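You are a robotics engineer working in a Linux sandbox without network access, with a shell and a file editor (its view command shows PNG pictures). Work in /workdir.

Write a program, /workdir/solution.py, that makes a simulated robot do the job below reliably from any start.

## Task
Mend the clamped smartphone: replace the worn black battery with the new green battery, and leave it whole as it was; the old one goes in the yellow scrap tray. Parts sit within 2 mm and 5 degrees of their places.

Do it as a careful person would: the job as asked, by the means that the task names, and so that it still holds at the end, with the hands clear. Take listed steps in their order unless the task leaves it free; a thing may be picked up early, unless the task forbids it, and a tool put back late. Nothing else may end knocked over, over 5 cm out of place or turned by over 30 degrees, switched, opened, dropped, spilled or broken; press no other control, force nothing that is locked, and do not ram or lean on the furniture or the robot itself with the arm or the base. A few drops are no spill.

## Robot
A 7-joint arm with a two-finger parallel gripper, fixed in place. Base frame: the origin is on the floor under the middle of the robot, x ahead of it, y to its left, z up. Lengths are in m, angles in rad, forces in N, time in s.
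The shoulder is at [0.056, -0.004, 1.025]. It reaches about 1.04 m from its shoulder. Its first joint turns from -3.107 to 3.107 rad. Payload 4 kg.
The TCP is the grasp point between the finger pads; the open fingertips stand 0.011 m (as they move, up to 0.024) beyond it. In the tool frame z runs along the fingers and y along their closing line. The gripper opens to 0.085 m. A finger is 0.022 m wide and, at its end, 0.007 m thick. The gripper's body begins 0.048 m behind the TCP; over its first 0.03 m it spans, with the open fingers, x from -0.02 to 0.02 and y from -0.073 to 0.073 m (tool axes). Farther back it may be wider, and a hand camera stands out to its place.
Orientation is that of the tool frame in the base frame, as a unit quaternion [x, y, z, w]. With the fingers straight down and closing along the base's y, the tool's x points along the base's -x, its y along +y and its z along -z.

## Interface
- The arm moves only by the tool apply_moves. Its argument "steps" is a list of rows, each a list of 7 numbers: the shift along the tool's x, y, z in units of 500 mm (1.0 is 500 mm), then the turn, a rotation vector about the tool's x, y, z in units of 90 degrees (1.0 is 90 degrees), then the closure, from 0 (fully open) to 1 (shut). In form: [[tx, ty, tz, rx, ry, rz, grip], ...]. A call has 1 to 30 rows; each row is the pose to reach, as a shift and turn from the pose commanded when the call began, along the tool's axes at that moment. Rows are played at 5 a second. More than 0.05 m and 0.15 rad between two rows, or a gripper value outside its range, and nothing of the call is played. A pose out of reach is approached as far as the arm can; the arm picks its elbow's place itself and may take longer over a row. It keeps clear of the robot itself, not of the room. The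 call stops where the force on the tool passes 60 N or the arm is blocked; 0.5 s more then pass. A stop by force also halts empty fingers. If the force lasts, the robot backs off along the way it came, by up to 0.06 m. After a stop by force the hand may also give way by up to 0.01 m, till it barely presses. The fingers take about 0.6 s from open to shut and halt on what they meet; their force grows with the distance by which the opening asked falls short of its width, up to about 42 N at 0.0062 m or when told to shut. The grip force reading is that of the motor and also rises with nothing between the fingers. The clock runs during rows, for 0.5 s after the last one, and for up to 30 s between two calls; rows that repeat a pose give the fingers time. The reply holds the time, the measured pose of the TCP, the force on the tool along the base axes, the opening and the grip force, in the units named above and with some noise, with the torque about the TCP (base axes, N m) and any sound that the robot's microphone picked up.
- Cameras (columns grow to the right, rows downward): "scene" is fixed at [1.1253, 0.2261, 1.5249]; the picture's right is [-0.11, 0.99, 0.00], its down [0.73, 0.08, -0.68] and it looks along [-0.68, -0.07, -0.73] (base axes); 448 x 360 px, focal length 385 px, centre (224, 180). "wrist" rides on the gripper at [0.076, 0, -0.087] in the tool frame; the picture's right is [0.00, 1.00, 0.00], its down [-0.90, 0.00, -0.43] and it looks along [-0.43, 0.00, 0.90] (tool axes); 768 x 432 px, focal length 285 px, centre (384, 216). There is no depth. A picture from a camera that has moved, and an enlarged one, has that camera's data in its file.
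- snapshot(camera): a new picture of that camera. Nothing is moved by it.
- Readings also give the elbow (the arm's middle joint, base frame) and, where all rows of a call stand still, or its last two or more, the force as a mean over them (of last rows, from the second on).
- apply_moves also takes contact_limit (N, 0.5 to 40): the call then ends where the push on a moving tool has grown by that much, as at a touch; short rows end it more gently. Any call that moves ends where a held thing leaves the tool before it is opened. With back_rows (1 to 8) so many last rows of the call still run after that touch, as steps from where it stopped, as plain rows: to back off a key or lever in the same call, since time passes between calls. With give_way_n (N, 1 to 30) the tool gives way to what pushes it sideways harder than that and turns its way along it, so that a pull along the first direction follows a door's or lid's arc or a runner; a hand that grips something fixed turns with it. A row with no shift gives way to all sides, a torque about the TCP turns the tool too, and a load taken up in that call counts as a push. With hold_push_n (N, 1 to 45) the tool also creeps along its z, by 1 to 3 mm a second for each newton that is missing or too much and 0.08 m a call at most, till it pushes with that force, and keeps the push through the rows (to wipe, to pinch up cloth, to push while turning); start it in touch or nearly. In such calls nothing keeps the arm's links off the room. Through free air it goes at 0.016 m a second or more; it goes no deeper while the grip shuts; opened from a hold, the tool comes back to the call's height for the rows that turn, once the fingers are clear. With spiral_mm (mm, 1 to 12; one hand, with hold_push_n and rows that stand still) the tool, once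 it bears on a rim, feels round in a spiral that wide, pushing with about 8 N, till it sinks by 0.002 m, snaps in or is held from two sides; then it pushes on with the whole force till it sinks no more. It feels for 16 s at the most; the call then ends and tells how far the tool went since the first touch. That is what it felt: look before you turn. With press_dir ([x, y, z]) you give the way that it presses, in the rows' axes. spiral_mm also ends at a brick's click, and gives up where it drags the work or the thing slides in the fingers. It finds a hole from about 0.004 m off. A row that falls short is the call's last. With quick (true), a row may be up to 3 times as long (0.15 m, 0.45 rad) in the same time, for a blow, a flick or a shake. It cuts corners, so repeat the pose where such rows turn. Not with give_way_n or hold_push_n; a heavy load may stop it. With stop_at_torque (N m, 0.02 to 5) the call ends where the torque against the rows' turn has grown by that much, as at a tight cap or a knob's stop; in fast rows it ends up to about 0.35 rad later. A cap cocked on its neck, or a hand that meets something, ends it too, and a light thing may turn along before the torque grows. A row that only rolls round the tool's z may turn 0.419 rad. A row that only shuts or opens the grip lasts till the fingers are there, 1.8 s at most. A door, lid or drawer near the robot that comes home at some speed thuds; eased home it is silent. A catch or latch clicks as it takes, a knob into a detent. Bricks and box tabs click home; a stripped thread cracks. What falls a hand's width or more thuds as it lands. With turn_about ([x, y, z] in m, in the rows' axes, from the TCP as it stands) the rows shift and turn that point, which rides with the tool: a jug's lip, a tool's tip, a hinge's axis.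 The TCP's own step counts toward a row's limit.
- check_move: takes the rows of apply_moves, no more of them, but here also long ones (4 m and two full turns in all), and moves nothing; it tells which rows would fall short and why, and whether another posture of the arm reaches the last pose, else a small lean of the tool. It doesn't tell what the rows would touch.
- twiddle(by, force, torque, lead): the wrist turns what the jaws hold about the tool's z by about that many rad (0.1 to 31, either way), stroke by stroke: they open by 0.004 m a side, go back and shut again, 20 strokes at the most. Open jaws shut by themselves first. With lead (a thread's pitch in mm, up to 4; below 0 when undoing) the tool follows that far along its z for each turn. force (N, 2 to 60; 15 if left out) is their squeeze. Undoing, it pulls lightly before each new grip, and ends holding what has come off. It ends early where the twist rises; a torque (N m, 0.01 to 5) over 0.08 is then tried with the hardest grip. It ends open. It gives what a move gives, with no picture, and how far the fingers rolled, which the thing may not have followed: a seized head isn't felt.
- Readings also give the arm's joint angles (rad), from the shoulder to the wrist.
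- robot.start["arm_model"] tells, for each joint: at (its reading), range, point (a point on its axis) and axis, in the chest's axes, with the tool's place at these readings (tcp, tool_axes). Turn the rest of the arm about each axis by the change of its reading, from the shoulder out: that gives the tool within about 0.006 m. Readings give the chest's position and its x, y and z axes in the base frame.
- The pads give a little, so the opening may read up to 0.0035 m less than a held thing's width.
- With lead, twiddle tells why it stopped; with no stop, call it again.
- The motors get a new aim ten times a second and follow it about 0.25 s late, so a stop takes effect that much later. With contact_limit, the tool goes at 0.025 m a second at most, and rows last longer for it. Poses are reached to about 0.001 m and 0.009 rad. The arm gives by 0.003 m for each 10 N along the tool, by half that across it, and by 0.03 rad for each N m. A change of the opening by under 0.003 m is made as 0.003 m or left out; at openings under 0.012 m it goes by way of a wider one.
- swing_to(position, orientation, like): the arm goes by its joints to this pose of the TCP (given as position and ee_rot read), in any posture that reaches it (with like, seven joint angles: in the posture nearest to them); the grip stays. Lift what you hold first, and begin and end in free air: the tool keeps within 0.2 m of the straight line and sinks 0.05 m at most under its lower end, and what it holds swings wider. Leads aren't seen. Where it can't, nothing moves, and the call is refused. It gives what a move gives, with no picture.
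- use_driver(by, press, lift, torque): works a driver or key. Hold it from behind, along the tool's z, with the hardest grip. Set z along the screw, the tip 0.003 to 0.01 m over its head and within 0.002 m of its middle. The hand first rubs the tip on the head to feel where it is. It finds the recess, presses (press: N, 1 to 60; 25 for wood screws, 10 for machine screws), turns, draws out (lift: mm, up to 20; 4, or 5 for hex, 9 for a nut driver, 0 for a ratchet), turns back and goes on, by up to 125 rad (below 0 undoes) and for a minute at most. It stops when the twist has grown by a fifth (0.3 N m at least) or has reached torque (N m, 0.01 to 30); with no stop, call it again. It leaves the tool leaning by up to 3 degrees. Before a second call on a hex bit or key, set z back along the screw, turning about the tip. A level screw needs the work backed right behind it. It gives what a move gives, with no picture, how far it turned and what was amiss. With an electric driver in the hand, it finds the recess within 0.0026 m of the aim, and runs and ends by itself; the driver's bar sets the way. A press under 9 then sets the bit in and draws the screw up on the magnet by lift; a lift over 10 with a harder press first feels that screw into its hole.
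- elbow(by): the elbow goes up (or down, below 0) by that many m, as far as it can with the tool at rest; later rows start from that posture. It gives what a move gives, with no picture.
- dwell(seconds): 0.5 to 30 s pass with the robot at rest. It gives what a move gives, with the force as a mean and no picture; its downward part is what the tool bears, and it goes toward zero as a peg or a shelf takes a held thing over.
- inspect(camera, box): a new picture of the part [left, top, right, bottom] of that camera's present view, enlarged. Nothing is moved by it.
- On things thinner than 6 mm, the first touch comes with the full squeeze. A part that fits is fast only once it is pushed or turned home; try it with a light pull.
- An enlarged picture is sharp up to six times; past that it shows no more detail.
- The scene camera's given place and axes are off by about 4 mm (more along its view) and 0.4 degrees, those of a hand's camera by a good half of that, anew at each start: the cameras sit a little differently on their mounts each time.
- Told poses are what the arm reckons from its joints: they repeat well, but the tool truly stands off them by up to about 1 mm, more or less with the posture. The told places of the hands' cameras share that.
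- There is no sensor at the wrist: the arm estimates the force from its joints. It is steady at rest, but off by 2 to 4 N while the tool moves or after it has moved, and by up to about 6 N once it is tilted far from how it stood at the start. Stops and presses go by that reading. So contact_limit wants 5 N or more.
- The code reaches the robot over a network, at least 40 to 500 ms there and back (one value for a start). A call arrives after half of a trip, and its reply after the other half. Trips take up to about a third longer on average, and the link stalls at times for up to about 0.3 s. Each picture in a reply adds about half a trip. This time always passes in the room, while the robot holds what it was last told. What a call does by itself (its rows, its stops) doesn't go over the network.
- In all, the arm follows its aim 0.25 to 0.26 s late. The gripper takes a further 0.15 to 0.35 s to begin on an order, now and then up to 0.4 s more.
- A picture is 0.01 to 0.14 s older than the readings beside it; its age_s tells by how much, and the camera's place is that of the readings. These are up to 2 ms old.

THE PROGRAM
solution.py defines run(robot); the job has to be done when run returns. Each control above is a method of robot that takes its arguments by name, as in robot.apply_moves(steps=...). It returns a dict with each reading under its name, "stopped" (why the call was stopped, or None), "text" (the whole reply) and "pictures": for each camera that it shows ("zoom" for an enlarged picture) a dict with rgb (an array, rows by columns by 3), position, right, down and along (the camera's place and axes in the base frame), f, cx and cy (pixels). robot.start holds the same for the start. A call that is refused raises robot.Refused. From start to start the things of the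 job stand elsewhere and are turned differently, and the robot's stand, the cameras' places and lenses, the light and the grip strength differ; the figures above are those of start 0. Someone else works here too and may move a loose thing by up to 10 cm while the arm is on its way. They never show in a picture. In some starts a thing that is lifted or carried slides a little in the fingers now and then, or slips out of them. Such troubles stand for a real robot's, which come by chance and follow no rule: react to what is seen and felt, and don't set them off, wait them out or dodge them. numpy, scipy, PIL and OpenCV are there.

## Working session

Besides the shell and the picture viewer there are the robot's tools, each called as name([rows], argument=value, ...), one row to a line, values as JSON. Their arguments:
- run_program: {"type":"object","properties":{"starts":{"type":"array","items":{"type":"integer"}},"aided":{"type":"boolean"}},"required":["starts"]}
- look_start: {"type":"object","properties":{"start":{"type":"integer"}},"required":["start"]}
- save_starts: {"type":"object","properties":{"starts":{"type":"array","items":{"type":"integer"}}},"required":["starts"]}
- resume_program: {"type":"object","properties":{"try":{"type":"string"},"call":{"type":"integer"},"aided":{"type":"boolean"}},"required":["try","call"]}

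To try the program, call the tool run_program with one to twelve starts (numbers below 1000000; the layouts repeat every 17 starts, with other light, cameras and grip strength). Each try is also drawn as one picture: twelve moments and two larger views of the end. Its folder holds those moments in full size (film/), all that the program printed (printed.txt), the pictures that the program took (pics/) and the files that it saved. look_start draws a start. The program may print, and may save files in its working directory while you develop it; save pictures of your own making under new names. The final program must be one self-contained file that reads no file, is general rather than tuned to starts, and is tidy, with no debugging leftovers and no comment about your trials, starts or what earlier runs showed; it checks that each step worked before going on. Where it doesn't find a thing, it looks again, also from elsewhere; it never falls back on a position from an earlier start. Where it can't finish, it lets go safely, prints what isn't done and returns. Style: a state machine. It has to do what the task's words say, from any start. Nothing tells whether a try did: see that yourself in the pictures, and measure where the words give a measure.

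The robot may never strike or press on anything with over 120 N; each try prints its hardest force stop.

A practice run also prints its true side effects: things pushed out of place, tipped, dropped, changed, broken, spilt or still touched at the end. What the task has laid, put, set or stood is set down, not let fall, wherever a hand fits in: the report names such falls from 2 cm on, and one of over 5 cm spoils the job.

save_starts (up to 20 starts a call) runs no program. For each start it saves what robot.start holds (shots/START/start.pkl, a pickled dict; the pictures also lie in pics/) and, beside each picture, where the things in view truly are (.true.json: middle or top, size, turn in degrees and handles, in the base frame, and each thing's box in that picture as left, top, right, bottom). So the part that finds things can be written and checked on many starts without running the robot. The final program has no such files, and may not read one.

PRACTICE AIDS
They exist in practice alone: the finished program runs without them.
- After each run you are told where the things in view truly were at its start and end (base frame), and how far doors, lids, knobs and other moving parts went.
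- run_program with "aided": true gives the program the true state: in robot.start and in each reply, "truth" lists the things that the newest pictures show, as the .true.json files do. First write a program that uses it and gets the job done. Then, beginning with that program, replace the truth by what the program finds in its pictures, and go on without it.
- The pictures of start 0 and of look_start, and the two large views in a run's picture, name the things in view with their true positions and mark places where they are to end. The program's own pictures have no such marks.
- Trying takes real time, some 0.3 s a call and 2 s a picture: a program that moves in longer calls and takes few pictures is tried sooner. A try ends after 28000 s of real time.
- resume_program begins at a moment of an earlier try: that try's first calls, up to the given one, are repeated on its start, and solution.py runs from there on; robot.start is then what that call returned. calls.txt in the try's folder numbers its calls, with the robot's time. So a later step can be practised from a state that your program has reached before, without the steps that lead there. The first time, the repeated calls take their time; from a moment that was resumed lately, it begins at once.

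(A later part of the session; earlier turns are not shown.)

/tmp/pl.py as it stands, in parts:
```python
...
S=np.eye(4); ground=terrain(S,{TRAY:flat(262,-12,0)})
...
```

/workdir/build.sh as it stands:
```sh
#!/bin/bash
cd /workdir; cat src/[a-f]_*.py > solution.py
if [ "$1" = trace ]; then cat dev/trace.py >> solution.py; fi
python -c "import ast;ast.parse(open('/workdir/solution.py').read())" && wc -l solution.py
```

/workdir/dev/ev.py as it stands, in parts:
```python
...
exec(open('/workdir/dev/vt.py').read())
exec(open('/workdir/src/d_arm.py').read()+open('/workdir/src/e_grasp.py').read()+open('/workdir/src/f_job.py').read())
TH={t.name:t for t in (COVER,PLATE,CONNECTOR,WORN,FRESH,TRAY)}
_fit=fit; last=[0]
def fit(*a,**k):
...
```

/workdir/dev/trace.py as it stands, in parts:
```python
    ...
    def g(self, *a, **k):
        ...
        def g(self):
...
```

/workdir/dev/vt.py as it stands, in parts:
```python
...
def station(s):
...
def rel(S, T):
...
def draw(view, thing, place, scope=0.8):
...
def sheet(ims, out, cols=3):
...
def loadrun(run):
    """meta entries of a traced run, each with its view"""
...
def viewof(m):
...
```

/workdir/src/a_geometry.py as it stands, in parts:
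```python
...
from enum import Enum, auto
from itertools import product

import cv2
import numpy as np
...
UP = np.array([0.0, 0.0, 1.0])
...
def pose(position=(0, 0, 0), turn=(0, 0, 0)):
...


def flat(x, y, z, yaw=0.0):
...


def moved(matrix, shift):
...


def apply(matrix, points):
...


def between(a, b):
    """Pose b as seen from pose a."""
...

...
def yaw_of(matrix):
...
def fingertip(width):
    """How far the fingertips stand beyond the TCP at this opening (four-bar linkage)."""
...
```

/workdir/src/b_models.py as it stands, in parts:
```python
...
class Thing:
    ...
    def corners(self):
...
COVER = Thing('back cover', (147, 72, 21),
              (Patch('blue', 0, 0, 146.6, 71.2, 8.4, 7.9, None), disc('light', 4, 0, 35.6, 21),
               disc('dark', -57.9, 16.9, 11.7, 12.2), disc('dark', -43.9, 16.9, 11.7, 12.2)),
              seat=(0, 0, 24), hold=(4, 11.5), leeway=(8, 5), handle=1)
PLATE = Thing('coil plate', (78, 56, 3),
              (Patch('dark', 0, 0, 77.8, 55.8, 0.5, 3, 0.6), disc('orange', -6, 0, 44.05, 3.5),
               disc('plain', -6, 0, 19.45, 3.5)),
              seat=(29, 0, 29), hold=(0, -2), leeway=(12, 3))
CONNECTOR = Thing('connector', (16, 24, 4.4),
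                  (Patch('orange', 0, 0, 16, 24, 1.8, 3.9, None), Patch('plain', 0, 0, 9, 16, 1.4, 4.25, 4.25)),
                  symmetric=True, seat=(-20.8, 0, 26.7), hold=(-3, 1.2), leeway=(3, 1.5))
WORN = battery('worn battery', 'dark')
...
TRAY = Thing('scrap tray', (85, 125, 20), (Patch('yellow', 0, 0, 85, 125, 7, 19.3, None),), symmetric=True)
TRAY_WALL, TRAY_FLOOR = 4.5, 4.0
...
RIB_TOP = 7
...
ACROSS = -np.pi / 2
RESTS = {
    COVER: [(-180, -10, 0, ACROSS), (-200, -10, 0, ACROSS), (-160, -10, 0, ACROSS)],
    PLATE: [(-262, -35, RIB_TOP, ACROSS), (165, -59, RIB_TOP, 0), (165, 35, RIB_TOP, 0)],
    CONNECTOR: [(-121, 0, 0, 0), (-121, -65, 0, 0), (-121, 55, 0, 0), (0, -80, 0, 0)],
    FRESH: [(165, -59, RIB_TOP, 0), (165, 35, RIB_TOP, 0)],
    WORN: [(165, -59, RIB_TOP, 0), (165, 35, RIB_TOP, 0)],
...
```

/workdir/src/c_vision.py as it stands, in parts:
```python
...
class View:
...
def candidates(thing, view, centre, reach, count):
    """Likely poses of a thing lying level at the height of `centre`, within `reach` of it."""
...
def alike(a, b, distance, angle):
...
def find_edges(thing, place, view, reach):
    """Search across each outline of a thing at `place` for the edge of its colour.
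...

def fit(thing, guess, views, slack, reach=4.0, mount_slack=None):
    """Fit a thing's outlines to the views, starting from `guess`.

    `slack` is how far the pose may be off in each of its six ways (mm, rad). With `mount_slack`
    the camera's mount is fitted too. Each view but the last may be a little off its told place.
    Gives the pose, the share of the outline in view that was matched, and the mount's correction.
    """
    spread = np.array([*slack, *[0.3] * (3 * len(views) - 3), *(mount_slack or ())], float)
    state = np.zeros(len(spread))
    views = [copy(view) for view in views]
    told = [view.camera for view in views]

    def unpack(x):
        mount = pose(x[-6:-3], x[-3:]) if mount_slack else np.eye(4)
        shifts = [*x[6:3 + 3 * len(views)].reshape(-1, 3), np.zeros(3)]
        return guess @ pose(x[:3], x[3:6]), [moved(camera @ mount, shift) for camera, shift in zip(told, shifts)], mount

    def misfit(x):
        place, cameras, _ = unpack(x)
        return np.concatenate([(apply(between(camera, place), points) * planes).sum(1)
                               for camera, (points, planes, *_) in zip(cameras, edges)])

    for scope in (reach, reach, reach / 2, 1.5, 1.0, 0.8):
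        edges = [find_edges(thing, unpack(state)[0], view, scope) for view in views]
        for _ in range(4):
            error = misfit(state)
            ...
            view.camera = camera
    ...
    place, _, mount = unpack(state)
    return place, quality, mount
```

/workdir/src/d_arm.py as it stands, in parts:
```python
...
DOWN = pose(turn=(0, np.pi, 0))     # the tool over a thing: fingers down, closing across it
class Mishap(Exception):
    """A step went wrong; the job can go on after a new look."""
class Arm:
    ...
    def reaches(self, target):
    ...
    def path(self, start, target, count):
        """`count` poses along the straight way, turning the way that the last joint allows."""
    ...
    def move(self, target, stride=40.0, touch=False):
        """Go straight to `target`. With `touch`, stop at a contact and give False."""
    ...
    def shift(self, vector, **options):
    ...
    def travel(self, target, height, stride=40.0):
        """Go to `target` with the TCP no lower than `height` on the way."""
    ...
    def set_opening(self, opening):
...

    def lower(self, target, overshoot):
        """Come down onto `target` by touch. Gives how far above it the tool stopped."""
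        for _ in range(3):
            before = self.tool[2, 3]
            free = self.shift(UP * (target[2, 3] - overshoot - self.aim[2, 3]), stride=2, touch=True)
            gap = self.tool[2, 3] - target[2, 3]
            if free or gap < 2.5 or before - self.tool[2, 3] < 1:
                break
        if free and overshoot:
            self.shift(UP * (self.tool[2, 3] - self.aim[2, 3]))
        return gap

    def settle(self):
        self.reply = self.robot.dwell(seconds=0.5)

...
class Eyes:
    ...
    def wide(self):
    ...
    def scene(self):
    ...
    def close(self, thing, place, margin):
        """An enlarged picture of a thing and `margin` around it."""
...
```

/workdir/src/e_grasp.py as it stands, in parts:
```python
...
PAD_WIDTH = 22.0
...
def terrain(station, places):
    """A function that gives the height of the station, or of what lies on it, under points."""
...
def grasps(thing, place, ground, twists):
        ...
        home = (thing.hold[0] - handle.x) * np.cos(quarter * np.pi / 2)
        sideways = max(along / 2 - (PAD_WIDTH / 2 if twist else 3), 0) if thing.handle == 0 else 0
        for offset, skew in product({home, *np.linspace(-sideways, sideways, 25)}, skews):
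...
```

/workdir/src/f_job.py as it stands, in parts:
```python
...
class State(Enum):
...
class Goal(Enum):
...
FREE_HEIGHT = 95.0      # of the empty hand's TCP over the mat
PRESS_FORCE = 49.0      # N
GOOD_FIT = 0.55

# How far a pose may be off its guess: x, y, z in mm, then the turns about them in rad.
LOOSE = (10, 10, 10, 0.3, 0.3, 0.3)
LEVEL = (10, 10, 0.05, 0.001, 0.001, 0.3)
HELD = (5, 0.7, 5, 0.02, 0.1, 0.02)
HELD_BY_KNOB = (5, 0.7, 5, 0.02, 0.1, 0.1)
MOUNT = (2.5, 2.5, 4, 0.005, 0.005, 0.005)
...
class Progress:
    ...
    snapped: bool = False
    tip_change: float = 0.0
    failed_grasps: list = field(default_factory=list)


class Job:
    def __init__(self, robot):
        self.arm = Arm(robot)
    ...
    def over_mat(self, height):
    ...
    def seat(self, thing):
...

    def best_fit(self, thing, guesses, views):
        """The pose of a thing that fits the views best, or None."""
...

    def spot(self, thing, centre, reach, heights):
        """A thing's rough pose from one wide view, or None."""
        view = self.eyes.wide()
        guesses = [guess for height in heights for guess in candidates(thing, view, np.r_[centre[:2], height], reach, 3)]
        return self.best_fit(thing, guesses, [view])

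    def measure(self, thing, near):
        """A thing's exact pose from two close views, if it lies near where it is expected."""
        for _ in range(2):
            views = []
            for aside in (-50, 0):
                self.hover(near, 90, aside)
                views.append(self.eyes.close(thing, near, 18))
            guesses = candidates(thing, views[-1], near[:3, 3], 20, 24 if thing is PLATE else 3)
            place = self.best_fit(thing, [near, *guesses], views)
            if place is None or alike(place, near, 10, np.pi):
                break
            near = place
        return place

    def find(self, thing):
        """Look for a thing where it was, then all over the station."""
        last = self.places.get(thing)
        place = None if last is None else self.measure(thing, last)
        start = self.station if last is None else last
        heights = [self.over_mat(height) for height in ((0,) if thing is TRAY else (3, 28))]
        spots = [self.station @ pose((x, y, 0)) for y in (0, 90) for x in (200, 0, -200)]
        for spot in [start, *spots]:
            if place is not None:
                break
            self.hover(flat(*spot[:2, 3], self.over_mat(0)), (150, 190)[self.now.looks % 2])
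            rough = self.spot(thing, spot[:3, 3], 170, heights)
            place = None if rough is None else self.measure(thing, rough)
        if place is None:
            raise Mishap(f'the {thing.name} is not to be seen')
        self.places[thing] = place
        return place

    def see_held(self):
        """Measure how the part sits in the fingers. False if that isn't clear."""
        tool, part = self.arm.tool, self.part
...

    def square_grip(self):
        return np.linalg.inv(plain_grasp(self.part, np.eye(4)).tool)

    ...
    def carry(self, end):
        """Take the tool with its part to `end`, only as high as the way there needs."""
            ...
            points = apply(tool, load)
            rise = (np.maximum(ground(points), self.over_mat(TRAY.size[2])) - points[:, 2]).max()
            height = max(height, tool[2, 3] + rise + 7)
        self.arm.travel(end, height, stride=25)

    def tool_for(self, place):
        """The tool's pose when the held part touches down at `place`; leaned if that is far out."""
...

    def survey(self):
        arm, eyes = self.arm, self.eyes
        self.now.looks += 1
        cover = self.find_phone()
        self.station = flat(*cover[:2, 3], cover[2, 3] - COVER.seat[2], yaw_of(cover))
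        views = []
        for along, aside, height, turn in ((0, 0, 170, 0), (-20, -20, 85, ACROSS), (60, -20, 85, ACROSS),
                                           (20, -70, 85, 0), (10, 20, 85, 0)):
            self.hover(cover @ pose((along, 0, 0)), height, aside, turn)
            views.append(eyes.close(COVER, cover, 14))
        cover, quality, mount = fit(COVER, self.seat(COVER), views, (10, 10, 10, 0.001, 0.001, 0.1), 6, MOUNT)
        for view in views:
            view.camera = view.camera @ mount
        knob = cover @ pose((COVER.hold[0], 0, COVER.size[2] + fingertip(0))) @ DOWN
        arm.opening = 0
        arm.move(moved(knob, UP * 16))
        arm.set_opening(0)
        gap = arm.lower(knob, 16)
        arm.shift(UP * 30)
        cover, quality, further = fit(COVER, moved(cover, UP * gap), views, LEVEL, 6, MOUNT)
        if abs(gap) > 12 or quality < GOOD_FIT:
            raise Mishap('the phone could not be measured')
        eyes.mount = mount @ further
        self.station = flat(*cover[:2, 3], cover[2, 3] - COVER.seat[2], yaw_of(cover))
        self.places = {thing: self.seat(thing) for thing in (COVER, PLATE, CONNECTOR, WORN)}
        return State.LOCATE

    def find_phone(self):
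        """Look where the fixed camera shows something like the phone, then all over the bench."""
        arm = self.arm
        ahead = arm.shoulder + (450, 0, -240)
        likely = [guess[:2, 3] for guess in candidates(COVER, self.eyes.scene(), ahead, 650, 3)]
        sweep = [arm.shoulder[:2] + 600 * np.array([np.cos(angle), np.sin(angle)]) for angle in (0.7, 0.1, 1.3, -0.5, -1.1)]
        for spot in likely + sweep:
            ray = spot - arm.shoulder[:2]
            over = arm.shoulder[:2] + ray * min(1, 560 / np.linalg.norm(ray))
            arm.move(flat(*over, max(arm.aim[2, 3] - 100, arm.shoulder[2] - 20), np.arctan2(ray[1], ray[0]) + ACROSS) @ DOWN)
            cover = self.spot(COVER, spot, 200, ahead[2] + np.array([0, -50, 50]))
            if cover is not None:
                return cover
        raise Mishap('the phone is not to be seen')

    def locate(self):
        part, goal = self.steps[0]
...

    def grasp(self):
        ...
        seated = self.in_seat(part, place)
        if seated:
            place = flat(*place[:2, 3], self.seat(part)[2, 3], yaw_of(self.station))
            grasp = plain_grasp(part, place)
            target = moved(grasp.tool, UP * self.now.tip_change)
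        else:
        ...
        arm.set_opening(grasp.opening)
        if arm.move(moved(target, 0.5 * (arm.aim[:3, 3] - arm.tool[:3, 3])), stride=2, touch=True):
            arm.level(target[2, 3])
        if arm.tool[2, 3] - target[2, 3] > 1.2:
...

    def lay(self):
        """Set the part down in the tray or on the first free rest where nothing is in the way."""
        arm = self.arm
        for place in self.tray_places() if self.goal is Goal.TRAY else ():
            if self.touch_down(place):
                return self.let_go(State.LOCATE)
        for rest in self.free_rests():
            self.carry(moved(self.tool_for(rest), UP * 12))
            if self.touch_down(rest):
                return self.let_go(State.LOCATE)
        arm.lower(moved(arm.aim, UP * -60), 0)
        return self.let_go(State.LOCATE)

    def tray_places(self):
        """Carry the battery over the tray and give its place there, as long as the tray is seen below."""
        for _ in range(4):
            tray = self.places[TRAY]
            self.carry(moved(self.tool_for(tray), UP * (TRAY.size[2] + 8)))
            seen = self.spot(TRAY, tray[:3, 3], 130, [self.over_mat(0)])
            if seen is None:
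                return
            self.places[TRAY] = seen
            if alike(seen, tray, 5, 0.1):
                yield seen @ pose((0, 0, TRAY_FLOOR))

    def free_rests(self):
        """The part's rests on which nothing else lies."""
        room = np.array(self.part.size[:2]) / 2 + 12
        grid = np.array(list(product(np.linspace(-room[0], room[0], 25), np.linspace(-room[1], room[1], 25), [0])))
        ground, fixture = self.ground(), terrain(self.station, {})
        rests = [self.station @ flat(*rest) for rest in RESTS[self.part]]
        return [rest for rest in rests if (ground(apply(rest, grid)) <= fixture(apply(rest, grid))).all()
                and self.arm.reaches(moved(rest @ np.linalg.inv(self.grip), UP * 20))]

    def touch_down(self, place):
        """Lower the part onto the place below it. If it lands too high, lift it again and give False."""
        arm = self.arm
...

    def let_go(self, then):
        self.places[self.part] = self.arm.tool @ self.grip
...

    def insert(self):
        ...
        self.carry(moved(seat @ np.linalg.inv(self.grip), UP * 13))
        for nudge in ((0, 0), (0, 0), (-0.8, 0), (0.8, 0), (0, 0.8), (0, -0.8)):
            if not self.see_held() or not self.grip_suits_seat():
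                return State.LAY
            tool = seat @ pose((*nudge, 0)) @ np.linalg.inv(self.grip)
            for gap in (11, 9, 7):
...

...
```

```bash
cd /workdir && grep -v "     fit" runs/022_start8/trace.txt | grep -B14 -A3 MISHAP | cut -c1-170; cat > /tmp/v2.py <<'E'
exec(open('/workdir/dev/vt.py').read())
ms=loadrun('022_start3'); ims=[]
T=flat(350,477,786,-np.pi/4)
for m in ms[:6]:
    v=viewof(m); im=draw(v,COVER,T,3); ims.append(cv2.resize(im,(768,432),interpolation=cv2.INTER_AREA))
sheet(ims,'/tmp/a.png',2)
E
python /tmp/v2.py
```

```text
  measured coil plate (-261.5 -34.8 6.4 | -0.1 0.0 -90.0)
== advance coil plate t=128.4 call=110
== locate connector t=128.4 call=110
    mv (-21.8 -50.5 116.5 | 0.1 0.1 0.2) e [-0.7 -0.4 -0.1] F [0 1 0] w 84.8 gf 0
    mv (-20.7 0.2 116.1 | 0.0 -0.1 0.1) e [ 0.1  0.2 -0.4] F [0 0 0] w 84.8 gf 0
  measured connector (-21.1 -0.4 26.9 | -0.2 0.8 -0.1)
== grasp connector t=134.3 call=116
    mv (-24.3 -0.8 79.2 | -0.0 -0.3 -0.2) e [-0.2 -0.4 -0.8] F [ 0  0 -1] w 32.0 gf 0
    mv (-24.3 0.2 64.8 | -0.0 -0.3 -0.2) e [-0.1  0.5 -0.9] F [-1  0  0] w 32.0 gf 0
    mv (-24.3 0.1 65.1 | -0.0 -0.3 -0.2) e [-0.2  0.5 -0.6] F [-1  0  0] w 32.0 gf 0
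    mv (-24.2 -0.6 51.2 | -0.1 -0.1 -0.2) e [-0.2 -0.  -0.8] F [-1  0 -1] w 32.0 gf 0
    mv (-24.1 -0.4 51.4 | -0.0 -0.3 -0.2) e [-0.1  0.2 -1. ] F [-1  0 -1] w 32.0 gf 0
    mv (-24.1 -0.1 54.5 | 0.1 -0.2 -0.2) e [-0.1  0.5  2.1] F [-2  0  2] w 22.0 gf 0
    mv (-24.5 -0.6 54.8 | -0.1 -0.0 -0.1) e [-0.4 -0.   2.4] F [-3 -1  4] w 16.0 gf 0
!! MISHAP the fingers did not close on it
== recover connector t=142.8 call=123
    mv (-24.5 -1.2 82.1 | -0.1 -0.0 -0.2) e [-0.4 -0.4 -0.2] F [-1 -1 -1] w 16.0 gf 0
== locate connector t=144.2 call=124
--
      TRUE battery connector (-21.1 0.2 26.7 | 0.0 -0.0 0.1) tilt 0
    mv (-20.4 0.6 116.5 | 0.0 0.3 0.1) e [ 0.2  0.  -0.5] F [-1 -1 -1] w 85.2 gf 0
  measured connector (-21.2 -0.3 27.1 | -0.5 0.8 -0.2)
== advance connector t=348.4 call=311
== locate coil plate t=348.4 call=311
    mv (-261.1 -84.5 96.3 | 0.1 0.0 -0.1) e [ 0.3  0.2 -0.1] F [0 0 0] w 85.2 gf 0
    mv (-262.1 -34.4 96.3 | -0.1 0.2 0.1) e [-0.4  0.3 -0.1] F [ 0 -1  0] w 85.2 gf 0
  measured coil plate (-261.1 -34.8 6.5 | -0.2 0.2 -90.0)
== grasp coil plate t=354.0 call=317
  plan ('(-261.1 -34.8 23.8 | -0.0 -0.0 -90.0)', 55.8, np.float64(63.8), np.float64(4.39)) 0.3s
    mv (-261.5 -35.0 79.2 | -0.1 -0.0 -89.9) e [-0.3 -0.2 -0.6] F [-2 -1 -1] w 64.4 gf 0
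    mv (-260.9 -35.0 37.4 | -0.1 -0.0 -89.8) e [ 0.1 -0.2 -0.3] F [-1  0  0] w 64.4 gf 0
    mv (-260.9 -35.0 37.4 | -0.0 -0.0 -89.8) e [ 0.1 -0.2 -0.3] F [-1  0  0] w 64.4 gf 0
    mv (-261.3 -34.8 27.4 | 0.2 -0.2 -89.9) e [-0.1 -0.1  0. ] F [-1 -1  1] w 64.4 gf 0 stopped in row 7: the force on the tool changed by as much as was aske
!! MISHAP the fingers came down on something
== recover coil plate t=362.1 call=321
    mv (-260.9 -34.5 57.3 | 0.2 -0.1 -89.9) e [ 0.2  0.2 -0.1] F [-1 -1 -1] w 64.4 gf 0
== locate coil plate t=363.5 call=322
```

View /tmp/a.png

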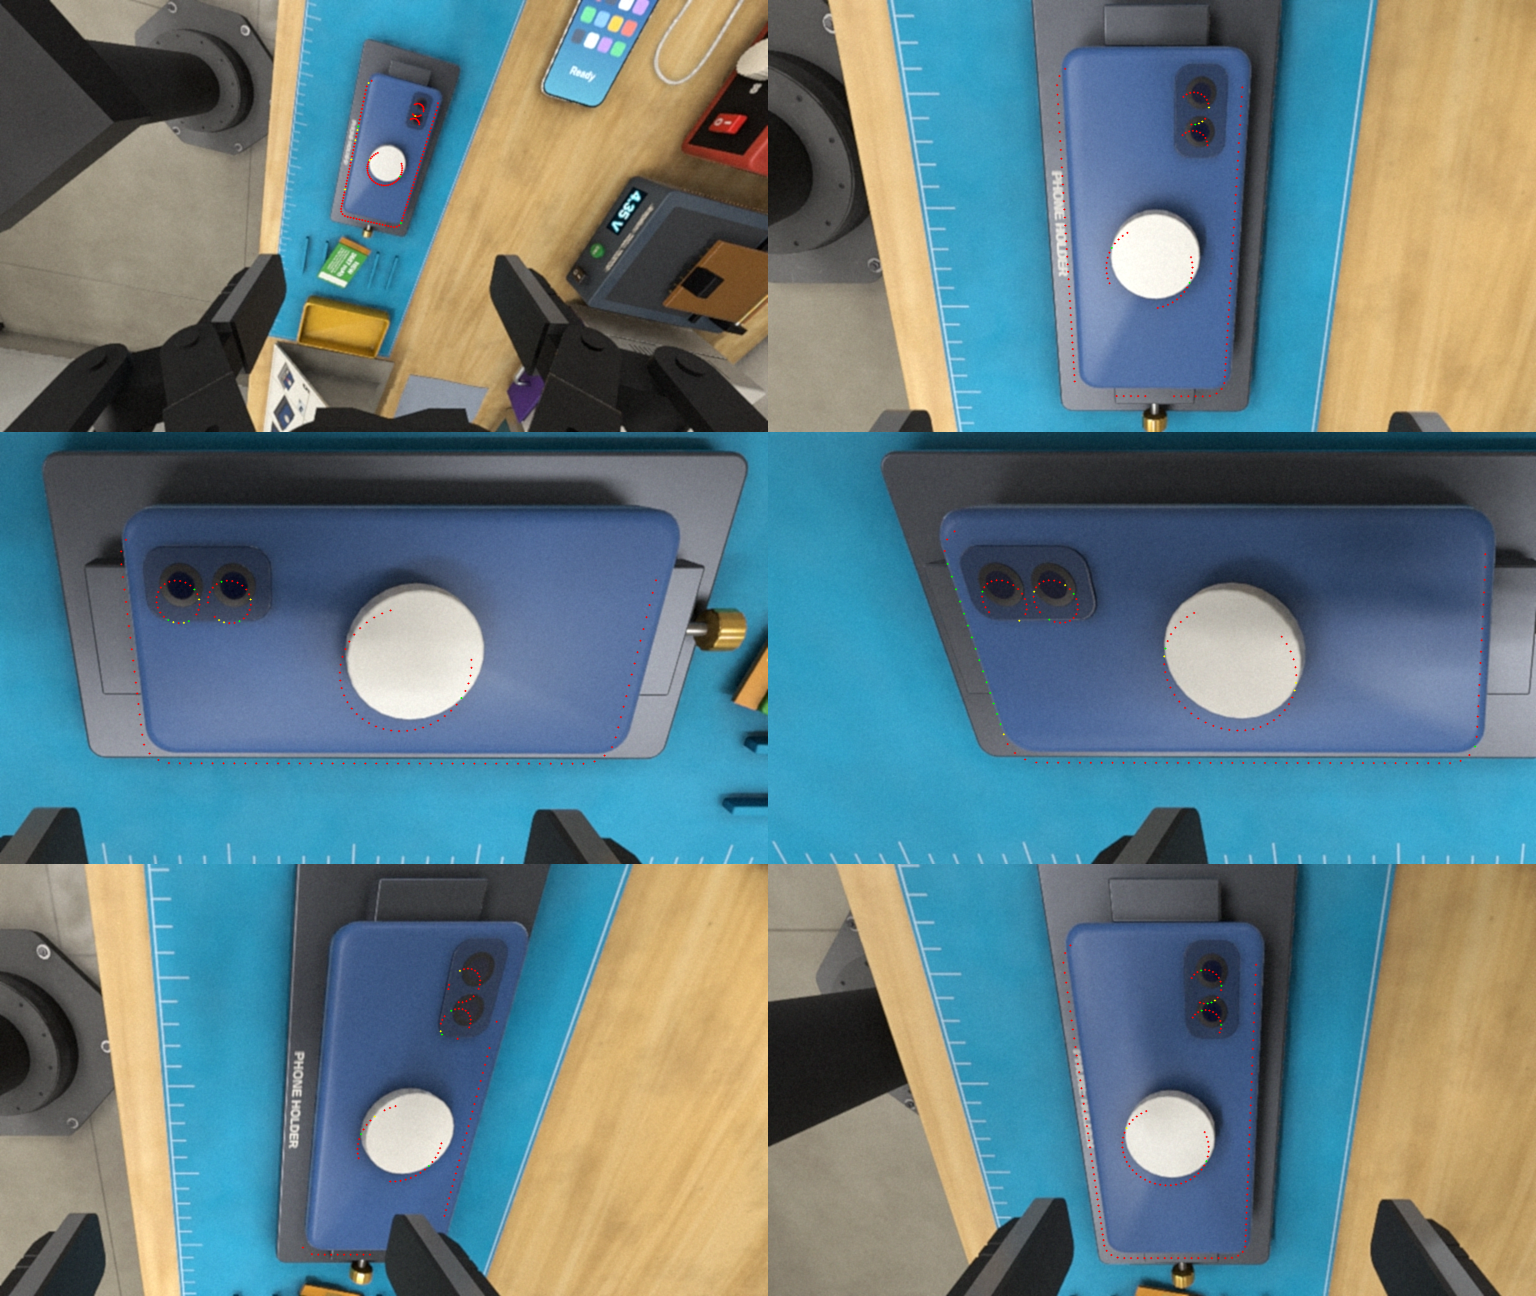

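```bash
cd /workdir && for s in 6 9; do echo "#### $s"; awk '/== locate new/{f=1} /== insert new/{exit} f' runs/021_start$s/trace.txt | grep -E "==.*(grasp|nudge|lift)|plan|push|MISHAP|TRUE new|measured|gf [1-9]|stopped|held" | cut -c1-150 | head -90; done
```

```text
#### 6
  measured new battery (141.6 -11.3 0.1 | -0.5 -0.0 -13.1)
== grasp new battery t=222.2 call=149
  plan ('(119.0 -6.0 22.2 | -0.0 -0.0 -6.3)', 44, np.float64(54.97145741510284), np.float64(3.32)) 1.2s
    mv (119.2 -6.1 23.4 | -0.0 0.0 -6.1) e [ 0.2 -0.1  0.9] F [ 0 -1  1] w 45.7 gf 17
    mv (119.2 -6.1 23.5 | 0.1 0.0 -6.1) e [ 0.2 -0.1  1. ] F [-1 -1  1] w 45.7 gf 35
== lift new battery t=234.7 call=156
    mv (119.2 -6.1 29.0 | -0.0 0.0 -6.1) e [ 0.1 -0.1  0.4] F [ 0  0 -4] w 45.7 gf 35
      TRUE new green battery (140.7 -9.3 5.8 | 0.0 0.0 -12.1) tilt 2
  held False part (142.1 -8.6 5.6 | -0.6 -0.0 -6.3) offset [-23.01  -0.31   1.08] [-0.6  0.1 -0.2]
    mv (119.0 -5.7 59.0 | -0.1 -0.0 -6.1) e [-0.   0.2  0.4] F [ 0  0 -2] w 45.7 gf 35
    mv (142.0 -59.6 58.7 | 0.6 0.1 0.0) e [ 0.  -0.2  0.2] F [ 1  1 -1] w 45.7 gf 35
    mv (142.1 -58.8 41.9 | 0.5 0.1 0.0) e [ 0.1  0.5 -0.5] F [0 0 1] w 45.7 gf 35
      TRUE new green battery (164.7 -60.3 18.8 | 0.0 0.0 -6.1) tilt 2
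  held False part (165.1 -58.6 18.5 | -0.2 -0.0 -0.2) offset [-23.01  -0.31   1.08] [-0.6  0.1 -0.2]
    mv (141.9 -59.1 42.1 | 0.5 0.1 0.0) e [-0.   0.2 -0.3] F [0 0 1] w 45.7 gf 35
    mv (142.1 -59.1 30.5 | 0.5 0.1 0.0) e [0.1 0.2 0. ] F [0 0 2] w 45.7 gf 34 stopped in row 10: the force on the tool changed by as much as was ask
      TRUE new green battery (164.7 -60.3 7.8 | 0.0 0.0 -6.1) tilt 0
  measured new battery (165.0 -60.9 7.5 | -0.3 0.2 -5.8)
== grasp new battery t=255.8 call=171
  plan ('(165.0 -60.9 29.7 | -0.0 -0.0 -5.8)', 44, np.float64(52.0), np.float64(4.38)) 0.2s
    mv (165.1 -60.9 30.7 | 0.2 0.2 -5.7) e [ 0.3 -0.   0.4] F [-1  0  0] w 43.9 gf 16
    mv (165.1 -60.8 30.7 | 0.1 0.1 -5.9) e [0.3 0.1 0.4] F [-1  0  1] w 43.9 gf 35
== lift new battery t=267.3 call=178
    mv (164.9 -60.8 35.8 | 0.0 -0.1 -5.7) e [ 0.1  0.  -0.4] F [-1 -1 -3] w 43.9 gf 35
      TRUE new green battery (164.7 -60.3 12.8 | 0.0 0.0 -6.1) tilt 0
  held True part (165.1 -60.7 12.1 | -0.3 -0.3 -5.8) offset [-0.12 -0.27  1.31] [-0.3  0.2 -0.1]
#### 9
  measured new battery (150.3 -16.7 -0.7 | -0.1 -0.4 13.8)
== grasp new battery t=259.4 call=184
  plan ('(122.7 -23.4 21.9 | 0.0 -0.0 0.1)', 44, np.float64(58.68210968370346), np.float64(2.82)) 1.0s
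    mv (122.8 -23.2 21.2 | 0.2 0.3 0.1) e [0.1 0.2 0.5] F [-1  0  1] w 48.5 gf 22
    mv (122.8 -23.2 21.4 | 0.2 0.3 0.1) e [0.1 0.2 0.7] F [1 0 2] w 48.5 gf 36
!! MISHAP the fingers did not close on it
      TRUE new green battery (151.0 -17.3 -0.8 | 0.0 -0.0 14.1) tilt 0
  measured new battery (150.6 -17.9 -0.2 | 0.0 -0.2 13.6)
== grasp new battery t=285.3 call=202
  plan ('(123.0 -24.6 22.0 | 0.0 -0.0 179.8)', 44, np.float64(58.68210968370346), np.float64(1.63)) 1.1s
    mv (123.1 -22.4 23.9 | 0.2 0.9 -180.0) e [0.1 2.2 2.7] F [2 2 3] w 46.5 gf 18
    mv (123.0 -22.2 23.7 | 0.4 -0.0 -180.0) e [-0.1  2.3  2.5] F [1 3 3] w 46.5 gf 36
!! MISHAP the fingers did not close on it
      TRUE new green battery (150.2 -18.0 -0.8 | 0.0 -0.0 14.1) tilt 0
  measured new battery (150.7 -18.2 -0.1 | -0.2 -0.1 14.0)
== grasp new battery t=319.4 call=221
  plan None 1.4s
== nudge new battery t=319.4 call=221
  plan ('(122.9 -25.2 22.1 | 0.0 -0.0 0.3)', 44, np.float64(58.68210968370346), np.float64(3.05)) 1.1s
  plan ('(123.0 -25.1 22.1 | 0.0 -0.0 0.3)', 44, np.float64(58.68210968370346), np.float64(3.2)) 1.0s
  push ('(193.9 -7.4 24.6 | -0.0 -0.0 -76.0)', array([-14.1,  -3.5,   0. ]))
    mv (193.9 -7.5 79.8 | 0.2 0.2 -76.1) e [-0.  -0.1 -0.1] F [-1  0  0] w 0.0 gf 20
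    mv (194.2 -7.2 55.1 | 0.2 0.1 -76.0) e [0.3 0.3 0.5] F [-1  0  1] w 0.0 gf 19
    mv (194.2 -7.0 55.3 | 0.2 0.1 -76.0) e [0.3 0.4 0.7] F [-1  0  1] w 0.0 gf 19
    mv (194.5 -7.0 24.9 | 0.2 0.1 -76.0) e [0.6 0.4 0.3] F [0 0 1] w 0.0 gf 19
    mv (180.9 -10.4 24.6 | 0.3 -0.0 -76.0) e [1.1 0.6 0. ] F [ 2 -2  0] w 0.0 gf 19
    mv (181.1 -9.9 55.3 | 0.2 0.1 -76.0) e [-0.1  0.5  0.5] F [-2 -1  0] w 0.0 gf 19
    mv (181.6 -9.8 95.1 | 0.2 0.1 -76.0) e [0.3 0.4 0.1] F [-1 -1  0] w 0.0 gf 19
      TRUE new green battery (141.1 -20.1 -0.8 | 0.0 -0.0 14.1) tilt 0
  measured new battery (140.9 -20.5 -0.3 | -0.1 -0.4 13.7)
== grasp new battery t=343.6 call=232
  plan ('(120.8 -25.4 21.9 | -0.0 -0.0 -0.1)', 44, np.float64(58.68210968370346), np.float64(3.05)) 1.1s
    mv (121.0 -24.4 23.3 | 0.0 -0.0 0.0) e [0.2 0.8 1.5] F [ 0 -1  3] w 47.5 gf 22
    mv (121.0 -24.4 23.4 | 0.0 -0.0 0.0) e [0.2 0.8 1.6] F [ 0 -1  3] w 47.5 gf 36
!! MISHAP the fingers did not close on it
  measured new battery (140.7 -20.9 0.7 | 0.4 0.7 13.7)
== grasp new battery t=362.6 call=245
  plan ('(123.1 -25.2 23.0 | 0.0 -0.0 180.0)', 44, np.float64(58.68210968370346), np.float64(1.91)) 1.2s
    mv (123.1 -24.2 28.3 | -0.1 -0.2 179.9) e [0. 0. 0.] F [-2  0  4] w 32.8 gf 1 stopped in row 1: the force on the tool passed its limit at 60 N (th
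!! MISHAP the hand met something
      TRUE new green battery (140.3 -19.4 -0.8 | 0.0 -0.0 13.1) tilt 0
  measured new battery (141.1 -20.3 -0.3 | 0.1 -0.2 13.3)
== grasp new battery t=394.3 call=263
  plan None 1.4s
== nudge new battery t=394.3 call=263
  push None
!! MISHAP the fingers find no room round it
  measured new battery (141.1 -20.5 -0.1 | 0.0 -0.0 13.3)
== grasp new battery t=401.4 call=268
  plan ('(121.0 -25.2 22.2 | -0.0 -0.0 -0.4)', 44, np.float64(58.68210968370346), np.float64(3.06)) 1.1s
    mv (121.0 -24.5 24.1 | 0.3 -0.0 -0.3) e [0.1 0.7 1.6] F [0 2 4] w 47.5 gf 21
    mv (121.0 -24.5 24.2 | 0.3 -0.0 -0.3) e [0.1 0.7 1.7] F [0 2 4] w 47.5 gf 36
!! MISHAP the fingers did not close on it
      TRUE new green battery (141.1 -20.1 -0.8 | 0.0 -0.0 13.1) tilt 0
  measured new battery (141.0 -21.0 0.2 | 0.1 0.1 13.1)
== grasp new battery t=421.8 call=282
  plan ('(123.4 -25.1 22.5 | 0.0 -0.0 179.3)', 44, np.float64(58.68210968370346), np.float64(1.93)) 1.1s
    mv (123.9 -24.6 27.2 | -0.1 -0.2 179.4) e [0. 0. 0.] F [-2  0  2] w 40.8 gf 0 stopped in row 1: the held thing left the tool; the commanded pose i
!! MISHAP the fingers did not close on it
      TRUE new green battery (140.3 -19.4 -0.8 | 0.0 -0.0 12.1) tilt 0
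  measured new battery (140.8 -20.1 0.3 | 0.1 0.1 12.1)
== grasp new battery t=450.8 call=297
  plan ('(120.6 -24.5 22.6 | -0.0 -0.0 -174.8)', 44, np.float64(54.97145741510284), np.float64(2.22)) 1.1s
    mv (120.5 -24.4 23.7 | -0.2 0.1 -174.8) e [-0.1 -0.1  1.1] F [-1  0  2] w 46.0 gf 17
    mv (120.6 -24.4 23.7 | -0.3 -0.1 -174.8) e [-0.  -0.1  1.1] F [-1  0  3] w 46.0 gf 36
!! MISHAP the fingers did not close on it
      TRUE new green battery (140.3 -20.8 -0.8 | 0.0 -0.0 12.1) tilt 0
  measured new battery (141.0 -21.0 -0.3 | -0.2 0.0 12.2)
== grasp new battery t=483.4 call=315
  plan ('(120.8 -25.4 22.0 | 0.0 -0.0 5.3)', 44, np.float64(54.97145741510284), np.float64(3.41)) 1.1s
    mv (121.0 -25.0 23.2 | -0.0 0.1 5.5) e [-0.   0.4  1.3] F [-1  0  3] w 45.5 gf 17
    mv (121.0 -24.9 23.4 | -0.1 0.2 5.5) e [-0.   0.5  1.5] F [-1  0  3] w 45.5 gf 36
== lift new battery t=494.5 call=321
    mv (121.1 -25.2 27.0 | 0.1 0.1 5.5) e [ 0.   0.1 -0.6] F [ 0  2 -2] w 45.5 gf 36
    mv (121.3 -25.4 33.9 | 0.0 0.3 5.5) e [ 0.2 -0.1  0.2] F [-1  0 -2] w 45.5 gf 36
      TRUE new green battery (141.1 -21.5 10.2 | 0.0 -0.0 12.1) tilt 2
  held False part (141.6 -23.4 10.2 | -0.0 0.0 5.3) offset [-20.41  -0.1    1.32] [-0.1  0.2 -0.2]
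    mv (121.4 -25.3 59.8 | 0.0 0.3 5.5) e [0.2 0.  0.7] F [-1  0 -1] w 45.5 gf 35
    mv (144.4 -59.4 58.3 | 0.1 0.1 -0.1) e [-0.2 -0.2 -0.3] F [-1  0  0] w 45.5 gf 35
    mv (144.6 -58.7 42.1 | -0.1 0.2 0.0) e [ 0.   0.4 -0.6] F [-2  0  1] w 45.5 gf 35
      TRUE new green battery (164.4 -56.1 18.2 | 0.0 -0.0 6.1) tilt 2
  held False part (165.0 -58.7 18.4 | -0.2 -0.0 -0.2) offset [-20.41  -0.1    1.32] [-0.1  0.2 -0.2]
    mv (144.6 -58.6 42.6 | -0.0 0.1 0.0) e [-0.   0.5 -0.1] F [-2  0  1] w 45.5 gf 35
    mv (144.5 -59.0 30.5 | -0.0 0.1 0.0) e [-0.1  0.1  0. ] F [-2  1  3] w 45.5 gf 35 stopped in row 10: the force on the tool changed by as much as w
      TRUE new green battery (164.4 -56.1 6.2 | 0.0 -0.0 6.1) tilt 0
  measured new battery (164.6 -57.4 7.1 | -0.1 -0.1 6.3)
== grasp new battery t=515.9 call=337
  plan ('(164.6 -57.3 29.4 | 0.0 -0.0 6.3)', 44, np.float64(52.0), np.float64(4.39)) 0.2s
    mv (164.6 -57.4 29.3 | 0.1 -0.1 6.5) e [-0.1  0.   0. ] F [0 0 2] w 44.0 gf 16
    mv (164.6 -57.3 29.3 | 0.1 -0.1 6.5) e [-0.1  0.2  0. ] F [0 0 2] w 44.0 gf 36
```

```bash
cd /workdir && python - <<'E'
s=open('src/e_grasp.py').read()
s=s.replace("sideways = max(along / 2 - (PAD_WIDTH / 2 if twist else 3), 0) if thing.handle == 0 else 0","sideways = along / 2 - 3 if thing.handle == 0 else 0")
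open('src/e_grasp.py','w').write(s)

s=open('src/c_vision.py').read()
s=s.replace('''def fit(thing, guess, views, slack, reach=4.0, mount_slack=None):
    """Fit a thing's outlines to the views, starting from `guess`.
''','''def fit(thing, guess, views, slack, reach=4.0, mount_slack=None, sightings=None):
    """Fit a thing's outlines to the views, starting from `guess`, or from its pose in each (`sightings`).
''')
s=s.replace('''        edges = [find_edges(thing, unpack(state)[0], view, scope) for view in views]
''','''        places, sightings = sightings or [unpack(state)[0]] * len(views), None
        edges = [find_edges(thing, place, view, scope) for place, view in zip(places, views)]
''')
open('src/c_vision.py','w').write(s)
s=open('dev/trace.py').read()
s=s.replace("def fit(thing, guess, views, slack, reach=4.0, mount_slack=None):\n    r = _fit(thing, guess, views, slack, reach, mount_slack)","def fit(thing, guess, views, slack, reach=4.0, mount_slack=None, sightings=None):\n    r = _fit(thing, guess, views, slack, reach, mount_slack, sightings)")
open('dev/trace.py','w').write(s)
E
cat > /tmp/v3.py <<'E'
exec(open('/workdir/dev/ev.py').read().split("if __name__")[0])
for run in sorted(os.path.basename(p) for p in glob.glob('/workdir/runs/02[12]*')):
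    ms=loadrun(run); ms=[m for m in ms if m['name']=='zoom'][:5]; S=ms[0]['station']; vs=[viewof(m) for m in ms]
    s=int(run.split('start')[1]); T=station(s)@pose(COVER.seat); g=S@pose(COVER.seat)
    t=time.time(); si=[max((fit(COVER,x,[v],LOOSE,6) for x in [g,*candidates(COVER,v,g[:3,3],25,1)]),key=lambda r:r[1]) for v in vs]
    P,q,mt=fit(COVER,g,vs,(10,10,10,.001,.001,.1),8,MOUNT,[r[0] for r in si])
    print(run,np.round([r[1] for r in si],2),'q %.2f'%q,rel(T,P)[[0,1,2,5]],rel(np.eye(4),mt),'%.1fs'%(time.time()-t))
E
python /tmp/v3.py; (python /tmp/pl.py > /tmp/pl.out &)
```

```text
021_start0 [0.98 0.99 0.97 0.97 0.97] q 0.97 [-0.43  0.3  -1.83  0.16] [ 1.11 -0.62 -0.42  0.06  0.06  0.12] 1.9s
021_start1 [0.99 0.97 0.96 0.96 0.98] q 0.95 [-1.08  0.22  1.2   0.09] [-0.98 -1.93 -1.87  0.07  0.01  0.01] 2.0s
021_start15 [0.98 0.38 0.97 0.96 0.98] q 0.97 [-0.8  -0.01 -4.56 -0.07] [ 1.19 -1.12  1.09 -0.06 -0.05 -0.06] 1.8s
021_start5 [0.99 0.96 0.95 0.97 0.98] q 0.95 [-0.5   0.39  4.04 -0.03] [-1.35 -1.4  -1.39  0.16  0.    0.2 ] 1.8s
021_start6 [0.99 0.99 0.96 0.98 0.97] q 0.97 [ 0.31 -0.49 -1.74  0.04] [ 1.51  0.79  1.01  0.01 -0.04 -0.08] 1.8s
021_start9 [0.99 0.98 0.94 0.98 0.98] q 0.96 [-0.18 -0.43 -0.76 -0.17] [-0.52  1.25  1.27 -0.1  -0.03 -0.21] 1.8s
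022_start10 [0.98 0.95 0.96 0.96 0.98] q 0.95 [-0.53  0.46  0.05 -0.03] [ 1.6  -0.79 -0.98 -0.03 -0.2  -0.08] 1.9s
022_start15 [0.98 0.99 0.98 0.95 0.97] q 0.95 [-0.95  0.1  -3.36 -0.16] [ 1.17 -0.65  0.04  0.   -0.07  0.01] 1.9s
022_start2 [0.98 0.97 0.99 0.98 0.98] q 0.96 [ 0.1  -0.15  2.55 -0.04] [-0.04 -0.81 -0.99  0.26 -0.03  0.21] 1.7s
022_start3 [0.96 0.99 0.97 0.96 0.97] q 0.97 [-0.3  -0.16  0.98 -0.01] [-1.72  3.53  3.82 -0.08 -0.22 -0.08] 1.6s
022_start4 [0.99 0.99 0.98 0.97 0.98] q 0.98 [-0.45  0.04  2.46 -0.02] [ 0.51  1.07  0.97 -0.07  0.16 -0.17] 1.8s
022_start8 [0.98 0.79 0.83 0.97 0.98] q 0.97 [ 0.17 -0.3   1.08 -0.11] [ 0.07  1.36  1.4   0.1  -0.06 -0.08] 1.9s
```

```bash
cd /workdir && python - <<'E'
s=open('src/a_geometry.py').read()
s=s.replace("from itertools import product\n","from itertools import product\nfrom typing import NamedTuple\n"); open('src/a_geometry.py','w').write(s)

s=open('src/b_models.py').read()
s=s.replace("PLATE: [(-262, -35, RIB_TOP, ACROSS), (165","PLATE: [(-262, -35, RIB_TOP, ACROSS), (-269, -35, RIB_TOP, ACROSS), (165")
open('src/b_models.py','w').write(s)

s=open('src/c_vision.py').read()
s=s.replace('''def fit(thing, guess''','''class Fit(NamedTuple):
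    place: np.ndarray
    quality: float      # the share of the outlines in view that was matched
    mount: np.ndarray   # the correction of the camera's mount


def fit(thing, guess''')
s=s.replace('''    Gives the pose, the share of the outline in view that was matched, and the mount's correction.
''','')
s=s.replace('''    return place, quality, mount
''','''    return Fit(place, quality, mount)


def best_fit(thing, guesses, views, slack, enough=0.93):
    """The best fit from any of the guesses, or the first one that is good enough."""
    best = Fit(None, 0.0, None)
    for guess in guesses:
        rough = fit(thing, guess, views[-1:], slack, 5)
        best = max(best, fit(thing, rough.place, views, slack, 3), key=lambda result: result.quality)
        if best.quality > enough:
            break
    return best
''')
open('src/c_vision.py','w').write(s)

s=open('src/d_arm.py').read()
old=s[s.index("    def lower(self"):s.index("    def settle(self")]
new='''    def lower(self, target, overshoot):
        """Come down onto `target` by touch. Gives how far above it the tool stopped."""
        for _ in range(4):
            before = self.tool[2, 3]
            free = self.move(moved(target, -UP * overshoot), stride=2, touch=True)
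            gap = self.tool[2, 3] - target[2, 3]
            if free or gap < 2.5 or before - self.tool[2, 3] < 1:    # an early touch has to be felt twice
                break
        if free and overshoot:
            self.shift(UP * (self.tool[2, 3] - self.aim[2, 3]))
        return gap

'''
s=s.replace(old,new); open('src/d_arm.py','w').write(s)

s=open('src/f_job.py').read()
old=s[s.index("    def best_fit(self"):s.index("    def square_grip(self")]
new='''    def spot(self, thing, centre, reach, heights):
        """A thing's rough pose from one wide view, or None."""
        view = self.eyes.wide()
        guesses = [guess for height in heights for guess in candidates(thing, view, np.r_[centre[:2], height], reach, 3)]
        place, quality, _ = best_fit(thing, guesses, [view], LEVEL if thing is TRAY else LOOSE, 0.75)
        return place if quality > ROUGH_FIT else None

    def measure(self, thing, near):
        """A thing's exact pose from two close views, if it lies near where it is expected."""
        for _ in range(2):
            views = []
            for aside in (-50, 0):
                self.hover(near, 90, aside)
                views.append(self.eyes.close(thing, near, 18))
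            guesses = candidates(thing, views[-1], near[:3, 3], 20, 24 if thing is PLATE else 3)
            place, quality, _ = best_fit(thing, [near, *guesses], views, LEVEL if thing is TRAY else LOOSE)
            if quality < ROUGH_FIT or (quality > GOOD_FIT and alike(place, near, 10, np.pi)):
                break
            near = place
        if quality < GOOD_FIT:
            return None
        if thing.symmetric and place[:3, 0] @ self.station[:3, 0] < 0:
            return place @ pose(turn=np.pi * UP)
        return place

    def find(self, thing):
        """Look for a thing where it was, then all over the station."""
        last = self.places.get(thing)
        place = None if last is None else self.measure(thing, last)
        heights = [self.over_mat(height) for height in ((0,) if thing is TRAY else (3, 28))]
        spots = [apply(self.station, (x, y, 0)) for y in (0, 90) for x in (200, 0, -200)]
        for spot in spots if last is None else [last[:3, 3], *spots]:
            if place is not None:
                break
            self.hover(flat(*spot[:2], self.over_mat(0)), (150, 190)[self.now.looks % 2])
            rough = self.spot(thing, spot, 170, heights)
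            place = None if rough is None else self.measure(thing, rough)
        if place is None:
            raise Mishap(f'the {thing.name} is not to be seen')
        self.places[thing] = place
        return place

    def see_held(self):
        """Measure how the part sits in the fingers. False if that isn't clear."""
        tool, part = self.arm.tool, self.part
        square = alike(self.square_grip(), self.grip, 1000, 0.06)
        slack = LOOSE if not square else HELD_BY_KNOB if part is COVER else HELD
        guesses = [tool @ pose((slide, 0, 0)) @ self.grip @ pose(turn=(0, pitch, 0))
                   for pitch, slide in product((0, -0.25, 0.25), (0, -6, 6, -12, 12))]
        place, quality, _ = best_fit(part, guesses, [self.eyes.close(part, tool @ self.grip, 8)], slack, 0.7)
        if quality > GOOD_FIT:
            self.grip = between(tool, place)
        return quality > GOOD_FIT

'''
s=s.replace(old,new)
old=s[s.index("    def survey(self"):s.index("    def locate(self")]
new='''    def survey(self):
        self.now.looks += 1
        for cover in self.search_phone():
            if self.calibrate(cover):
                self.places = {thing: self.seat(thing) for thing in (COVER, PLATE, CONNECTOR, WORN)}
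                return State.LOCATE
        raise Mishap('the phone is not to be seen')

    def search_phone(self):
        """Rough poses of the cover: where the fixed camera shows something like it, then all over the bench."""
        arm = self.arm
        ahead, middle = arm.shoulder + (450, 0, -240), arm.shoulder[:2]
        likely = [guess[:2, 3] - middle for guess in candidates(COVER, self.eyes.scene(), ahead, 650, 3)]
        sweep = [600 * np.array([np.cos(angle), np.sin(angle)]) for angle in (0.7, 0.1, 1.3, -0.5, -1.1)]
        for ray in likely + sweep:
            over = middle + ray * min(1, 560 / np.linalg.norm(ray))
            height = arm.shoulder[2] - 20
            arm.travel(flat(*over, height, np.arctan2(ray[1], ray[0]) + ACROSS) @ DOWN, height)
            cover = self.spot(COVER, middle + ray, 200, ahead[2] + np.array([0, -50, 50]))
            if cover is not None:
                yield cover

    def calibrate(self, cover):
        """Fix the station and the camera's mount by five views of the cover and a touch on its knob."""
        arm, eyes = self.arm, self.eyes
        views, sightings = [], []
        for along, aside, height, turn in ((0, 0, 170, 0), (-20, -20, 85, ACROSS), (60, -20, 85, ACROSS),
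                                           (20, -70, 85, 0), (10, 20, 85, 0)):
            self.station = station_under(cover)
            self.hover(cover @ pose((along, 0, 0)), height, aside, turn)
            views.append(eyes.close(COVER, cover, 14))
            guesses = [cover, *candidates(COVER, views[-1], cover[:3, 3], 25, 2)]
            sightings.append(best_fit(COVER, guesses, views[-1:], LOOSE))
            if sightings[-1].quality < GOOD_FIT:
                return False
            cover = sightings[0].place
        places, qualities, _ = zip(*sightings)
        cover, quality, mount = fit(COVER, self.seat(COVER), views, UPRIGHT, 8, MOUNT, places)
        if quality < 0.85 * np.mean(qualities):
            return False
        knob = cover @ pose((COVER.hold[0], 0, COVER.size[2] + fingertip(0))) @ DOWN
        arm.opening = 0
        arm.move(moved(knob, UP * 18))
        arm.set_opening(0)
        gap = arm.lower(knob, 18)
        arm.shift(UP * 30)
        if abs(gap) > 15:
            return False
        cover, _, mount = fit(COVER, moved(cover, UP * gap), views, LEVEL, 8, MOUNT, places)
        self.station, eyes.mount = station_under(cover), mount
        return True

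'''
s=s.replace(old,new)
s=s.replace('''class Job:
''','''def station_under(cover):
    return flat(*cover[:2, 3], cover[2, 3] - COVER.seat[2], yaw_of(cover))


class Job:
''')
s=s.replace("GOOD_FIT = 0.55\n","ROUGH_FIT, GOOD_FIT = 0.42, 0.58\nTIP_CHANGES = (0, -0.5, 0.5, -1.0, 1.0)     # of the fingertips' height, from one try at a seated part to the next\n")
s=s.replace("LEVEL = (10,","UPRIGHT = (10, 10, 10, 0.001, 0.001, 0.3)\nLEVEL = (10,")
s=s.replace("    tip_change: float = 0.0\n","")
s=s.replace("target = moved(grasp.tool, UP * self.now.tip_change)","target = moved(grasp.tool, UP * TIP_CHANGES[len(self.now.failed_grasps) % len(TIP_CHANGES)])")
s=s.replace('''        if arm.move(moved(target, 0.5 * (arm.aim[:3, 3] - arm.tool[:3, 3])), stride=2, touch=True):
''','''        if arm.lower(moved(target, 0.5 * (arm.aim[:3, 3] - arm.tool[:3, 3])), 0) < 2.5:
''')
s=s.replace('''            if seated:
                self.now.tip_change += 0.6 if arm.width > grasp.width else -0.5
''','')
old=s[s.index("    def lay(self"):s.index("    def let_go(self")]
new='''    def lay(self):
        """Set the part down in the tray or on the first free rest where nothing is in the way."""
        tray = [self.places[TRAY] @ pose((0, 0, TRAY_FLOOR))] if self.goal is Goal.TRAY else []
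        for place in tray + self.free_rests():
            if self.touch_down(place):
                break
        else:
            self.arm.lower(moved(self.arm.aim, UP * -60), 0)
        return self.let_go(State.LOCATE)

    def free_rests(self):
        """The part's rests on which nothing else lies; those with room for the fingers come first."""
        ground, fixture = self.ground(), terrain(self.station, {})
        square = np.array(list(product(*[np.linspace(-1, 1, 25)] * 2, [0])))
        free = {}
        for margin, rest in product((12, 3), RESTS[self.part]):
            place = self.station @ flat(*rest)
            area = apply(place, square * (np.array(self.part.size) / 2 + margin))
            if (ground(area) <= fixture(area)).all() and self.arm.reaches(place @ np.linalg.inv(self.grip)):
                free.setdefault(rest, place)
        return list(free.values())

    def touch_down(self, place):
        """Carry the part to a place and lower it. If it lands too high, lift it again and give False."""
        arm = self.arm
        hover = max(12, self.ground()(apply(place, 1.5 * self.part.corners())).max() - place[2, 3] + 6)
        self.carry(moved(self.tool_for(place), UP * hover))
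        self.see_held()
        tool, height = self.tool_for(place), arm.aim[2, 3]
        arm.move(moved(tool, UP * (height - tool[2, 3])))
        if arm.lower(tool, 8) < 4:
            return True
        arm.shift(UP * (height - arm.aim[2, 3]), stride=10)
        return False

'''
s=s.replace(old,new)
s=s.replace("for nudge in ((0, 0), (0, 0),","for offset in ((0, 0), (0, 0),").replace("pose((*nudge, 0))","pose((*offset, 0))")
open('src/f_job.py','w').write(s)
s=open('src/b_models.py').read()
s=s.replace("hold=(-3, 1.2), leeway=(3, 1.5)","hold=(-3, 0.9), leeway=(3, 1.5)"); open('src/b_models.py','w').write(s)
E
cat /tmp/pl.out
```

```text
(no output)
```

```bash
cd /workdir && python - <<'E'
s=open('src/f_job.py').read()
s=s.replace('''        hover = max(12, self.ground()(apply(place, 1.5 * self.part.corners())).max() - place[2, 3] + 6)
        self.carry(moved(self.tool_for(place), UP * hover))
''','''        self.carry(moved(self.tool_for(place), UP * (self.over_mat(LOW_THINGS + CLEARANCE) - place[2, 3])))
''')
s=s.replace("self.over_mat(TRAY.size[2])) - points","self.over_mat(LOW_THINGS)) - points").replace("tool[2, 3] + rise + 7)","tool[2, 3] + rise + CLEARANCE)")
s=s.replace("PRESS_FORCE = 49.0","LOW_THINGS = 20.0       # height up to which loose things may stand anywhere on the mat\nCLEARANCE = 7.0         # under a carried part\nPRESS_FORCE = 49.0")
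open('src/f_job.py','w').write(s)
E
./build.sh trace; sleep 100; cat /tmp/pl.out
```

```text
1221 solution.py
```

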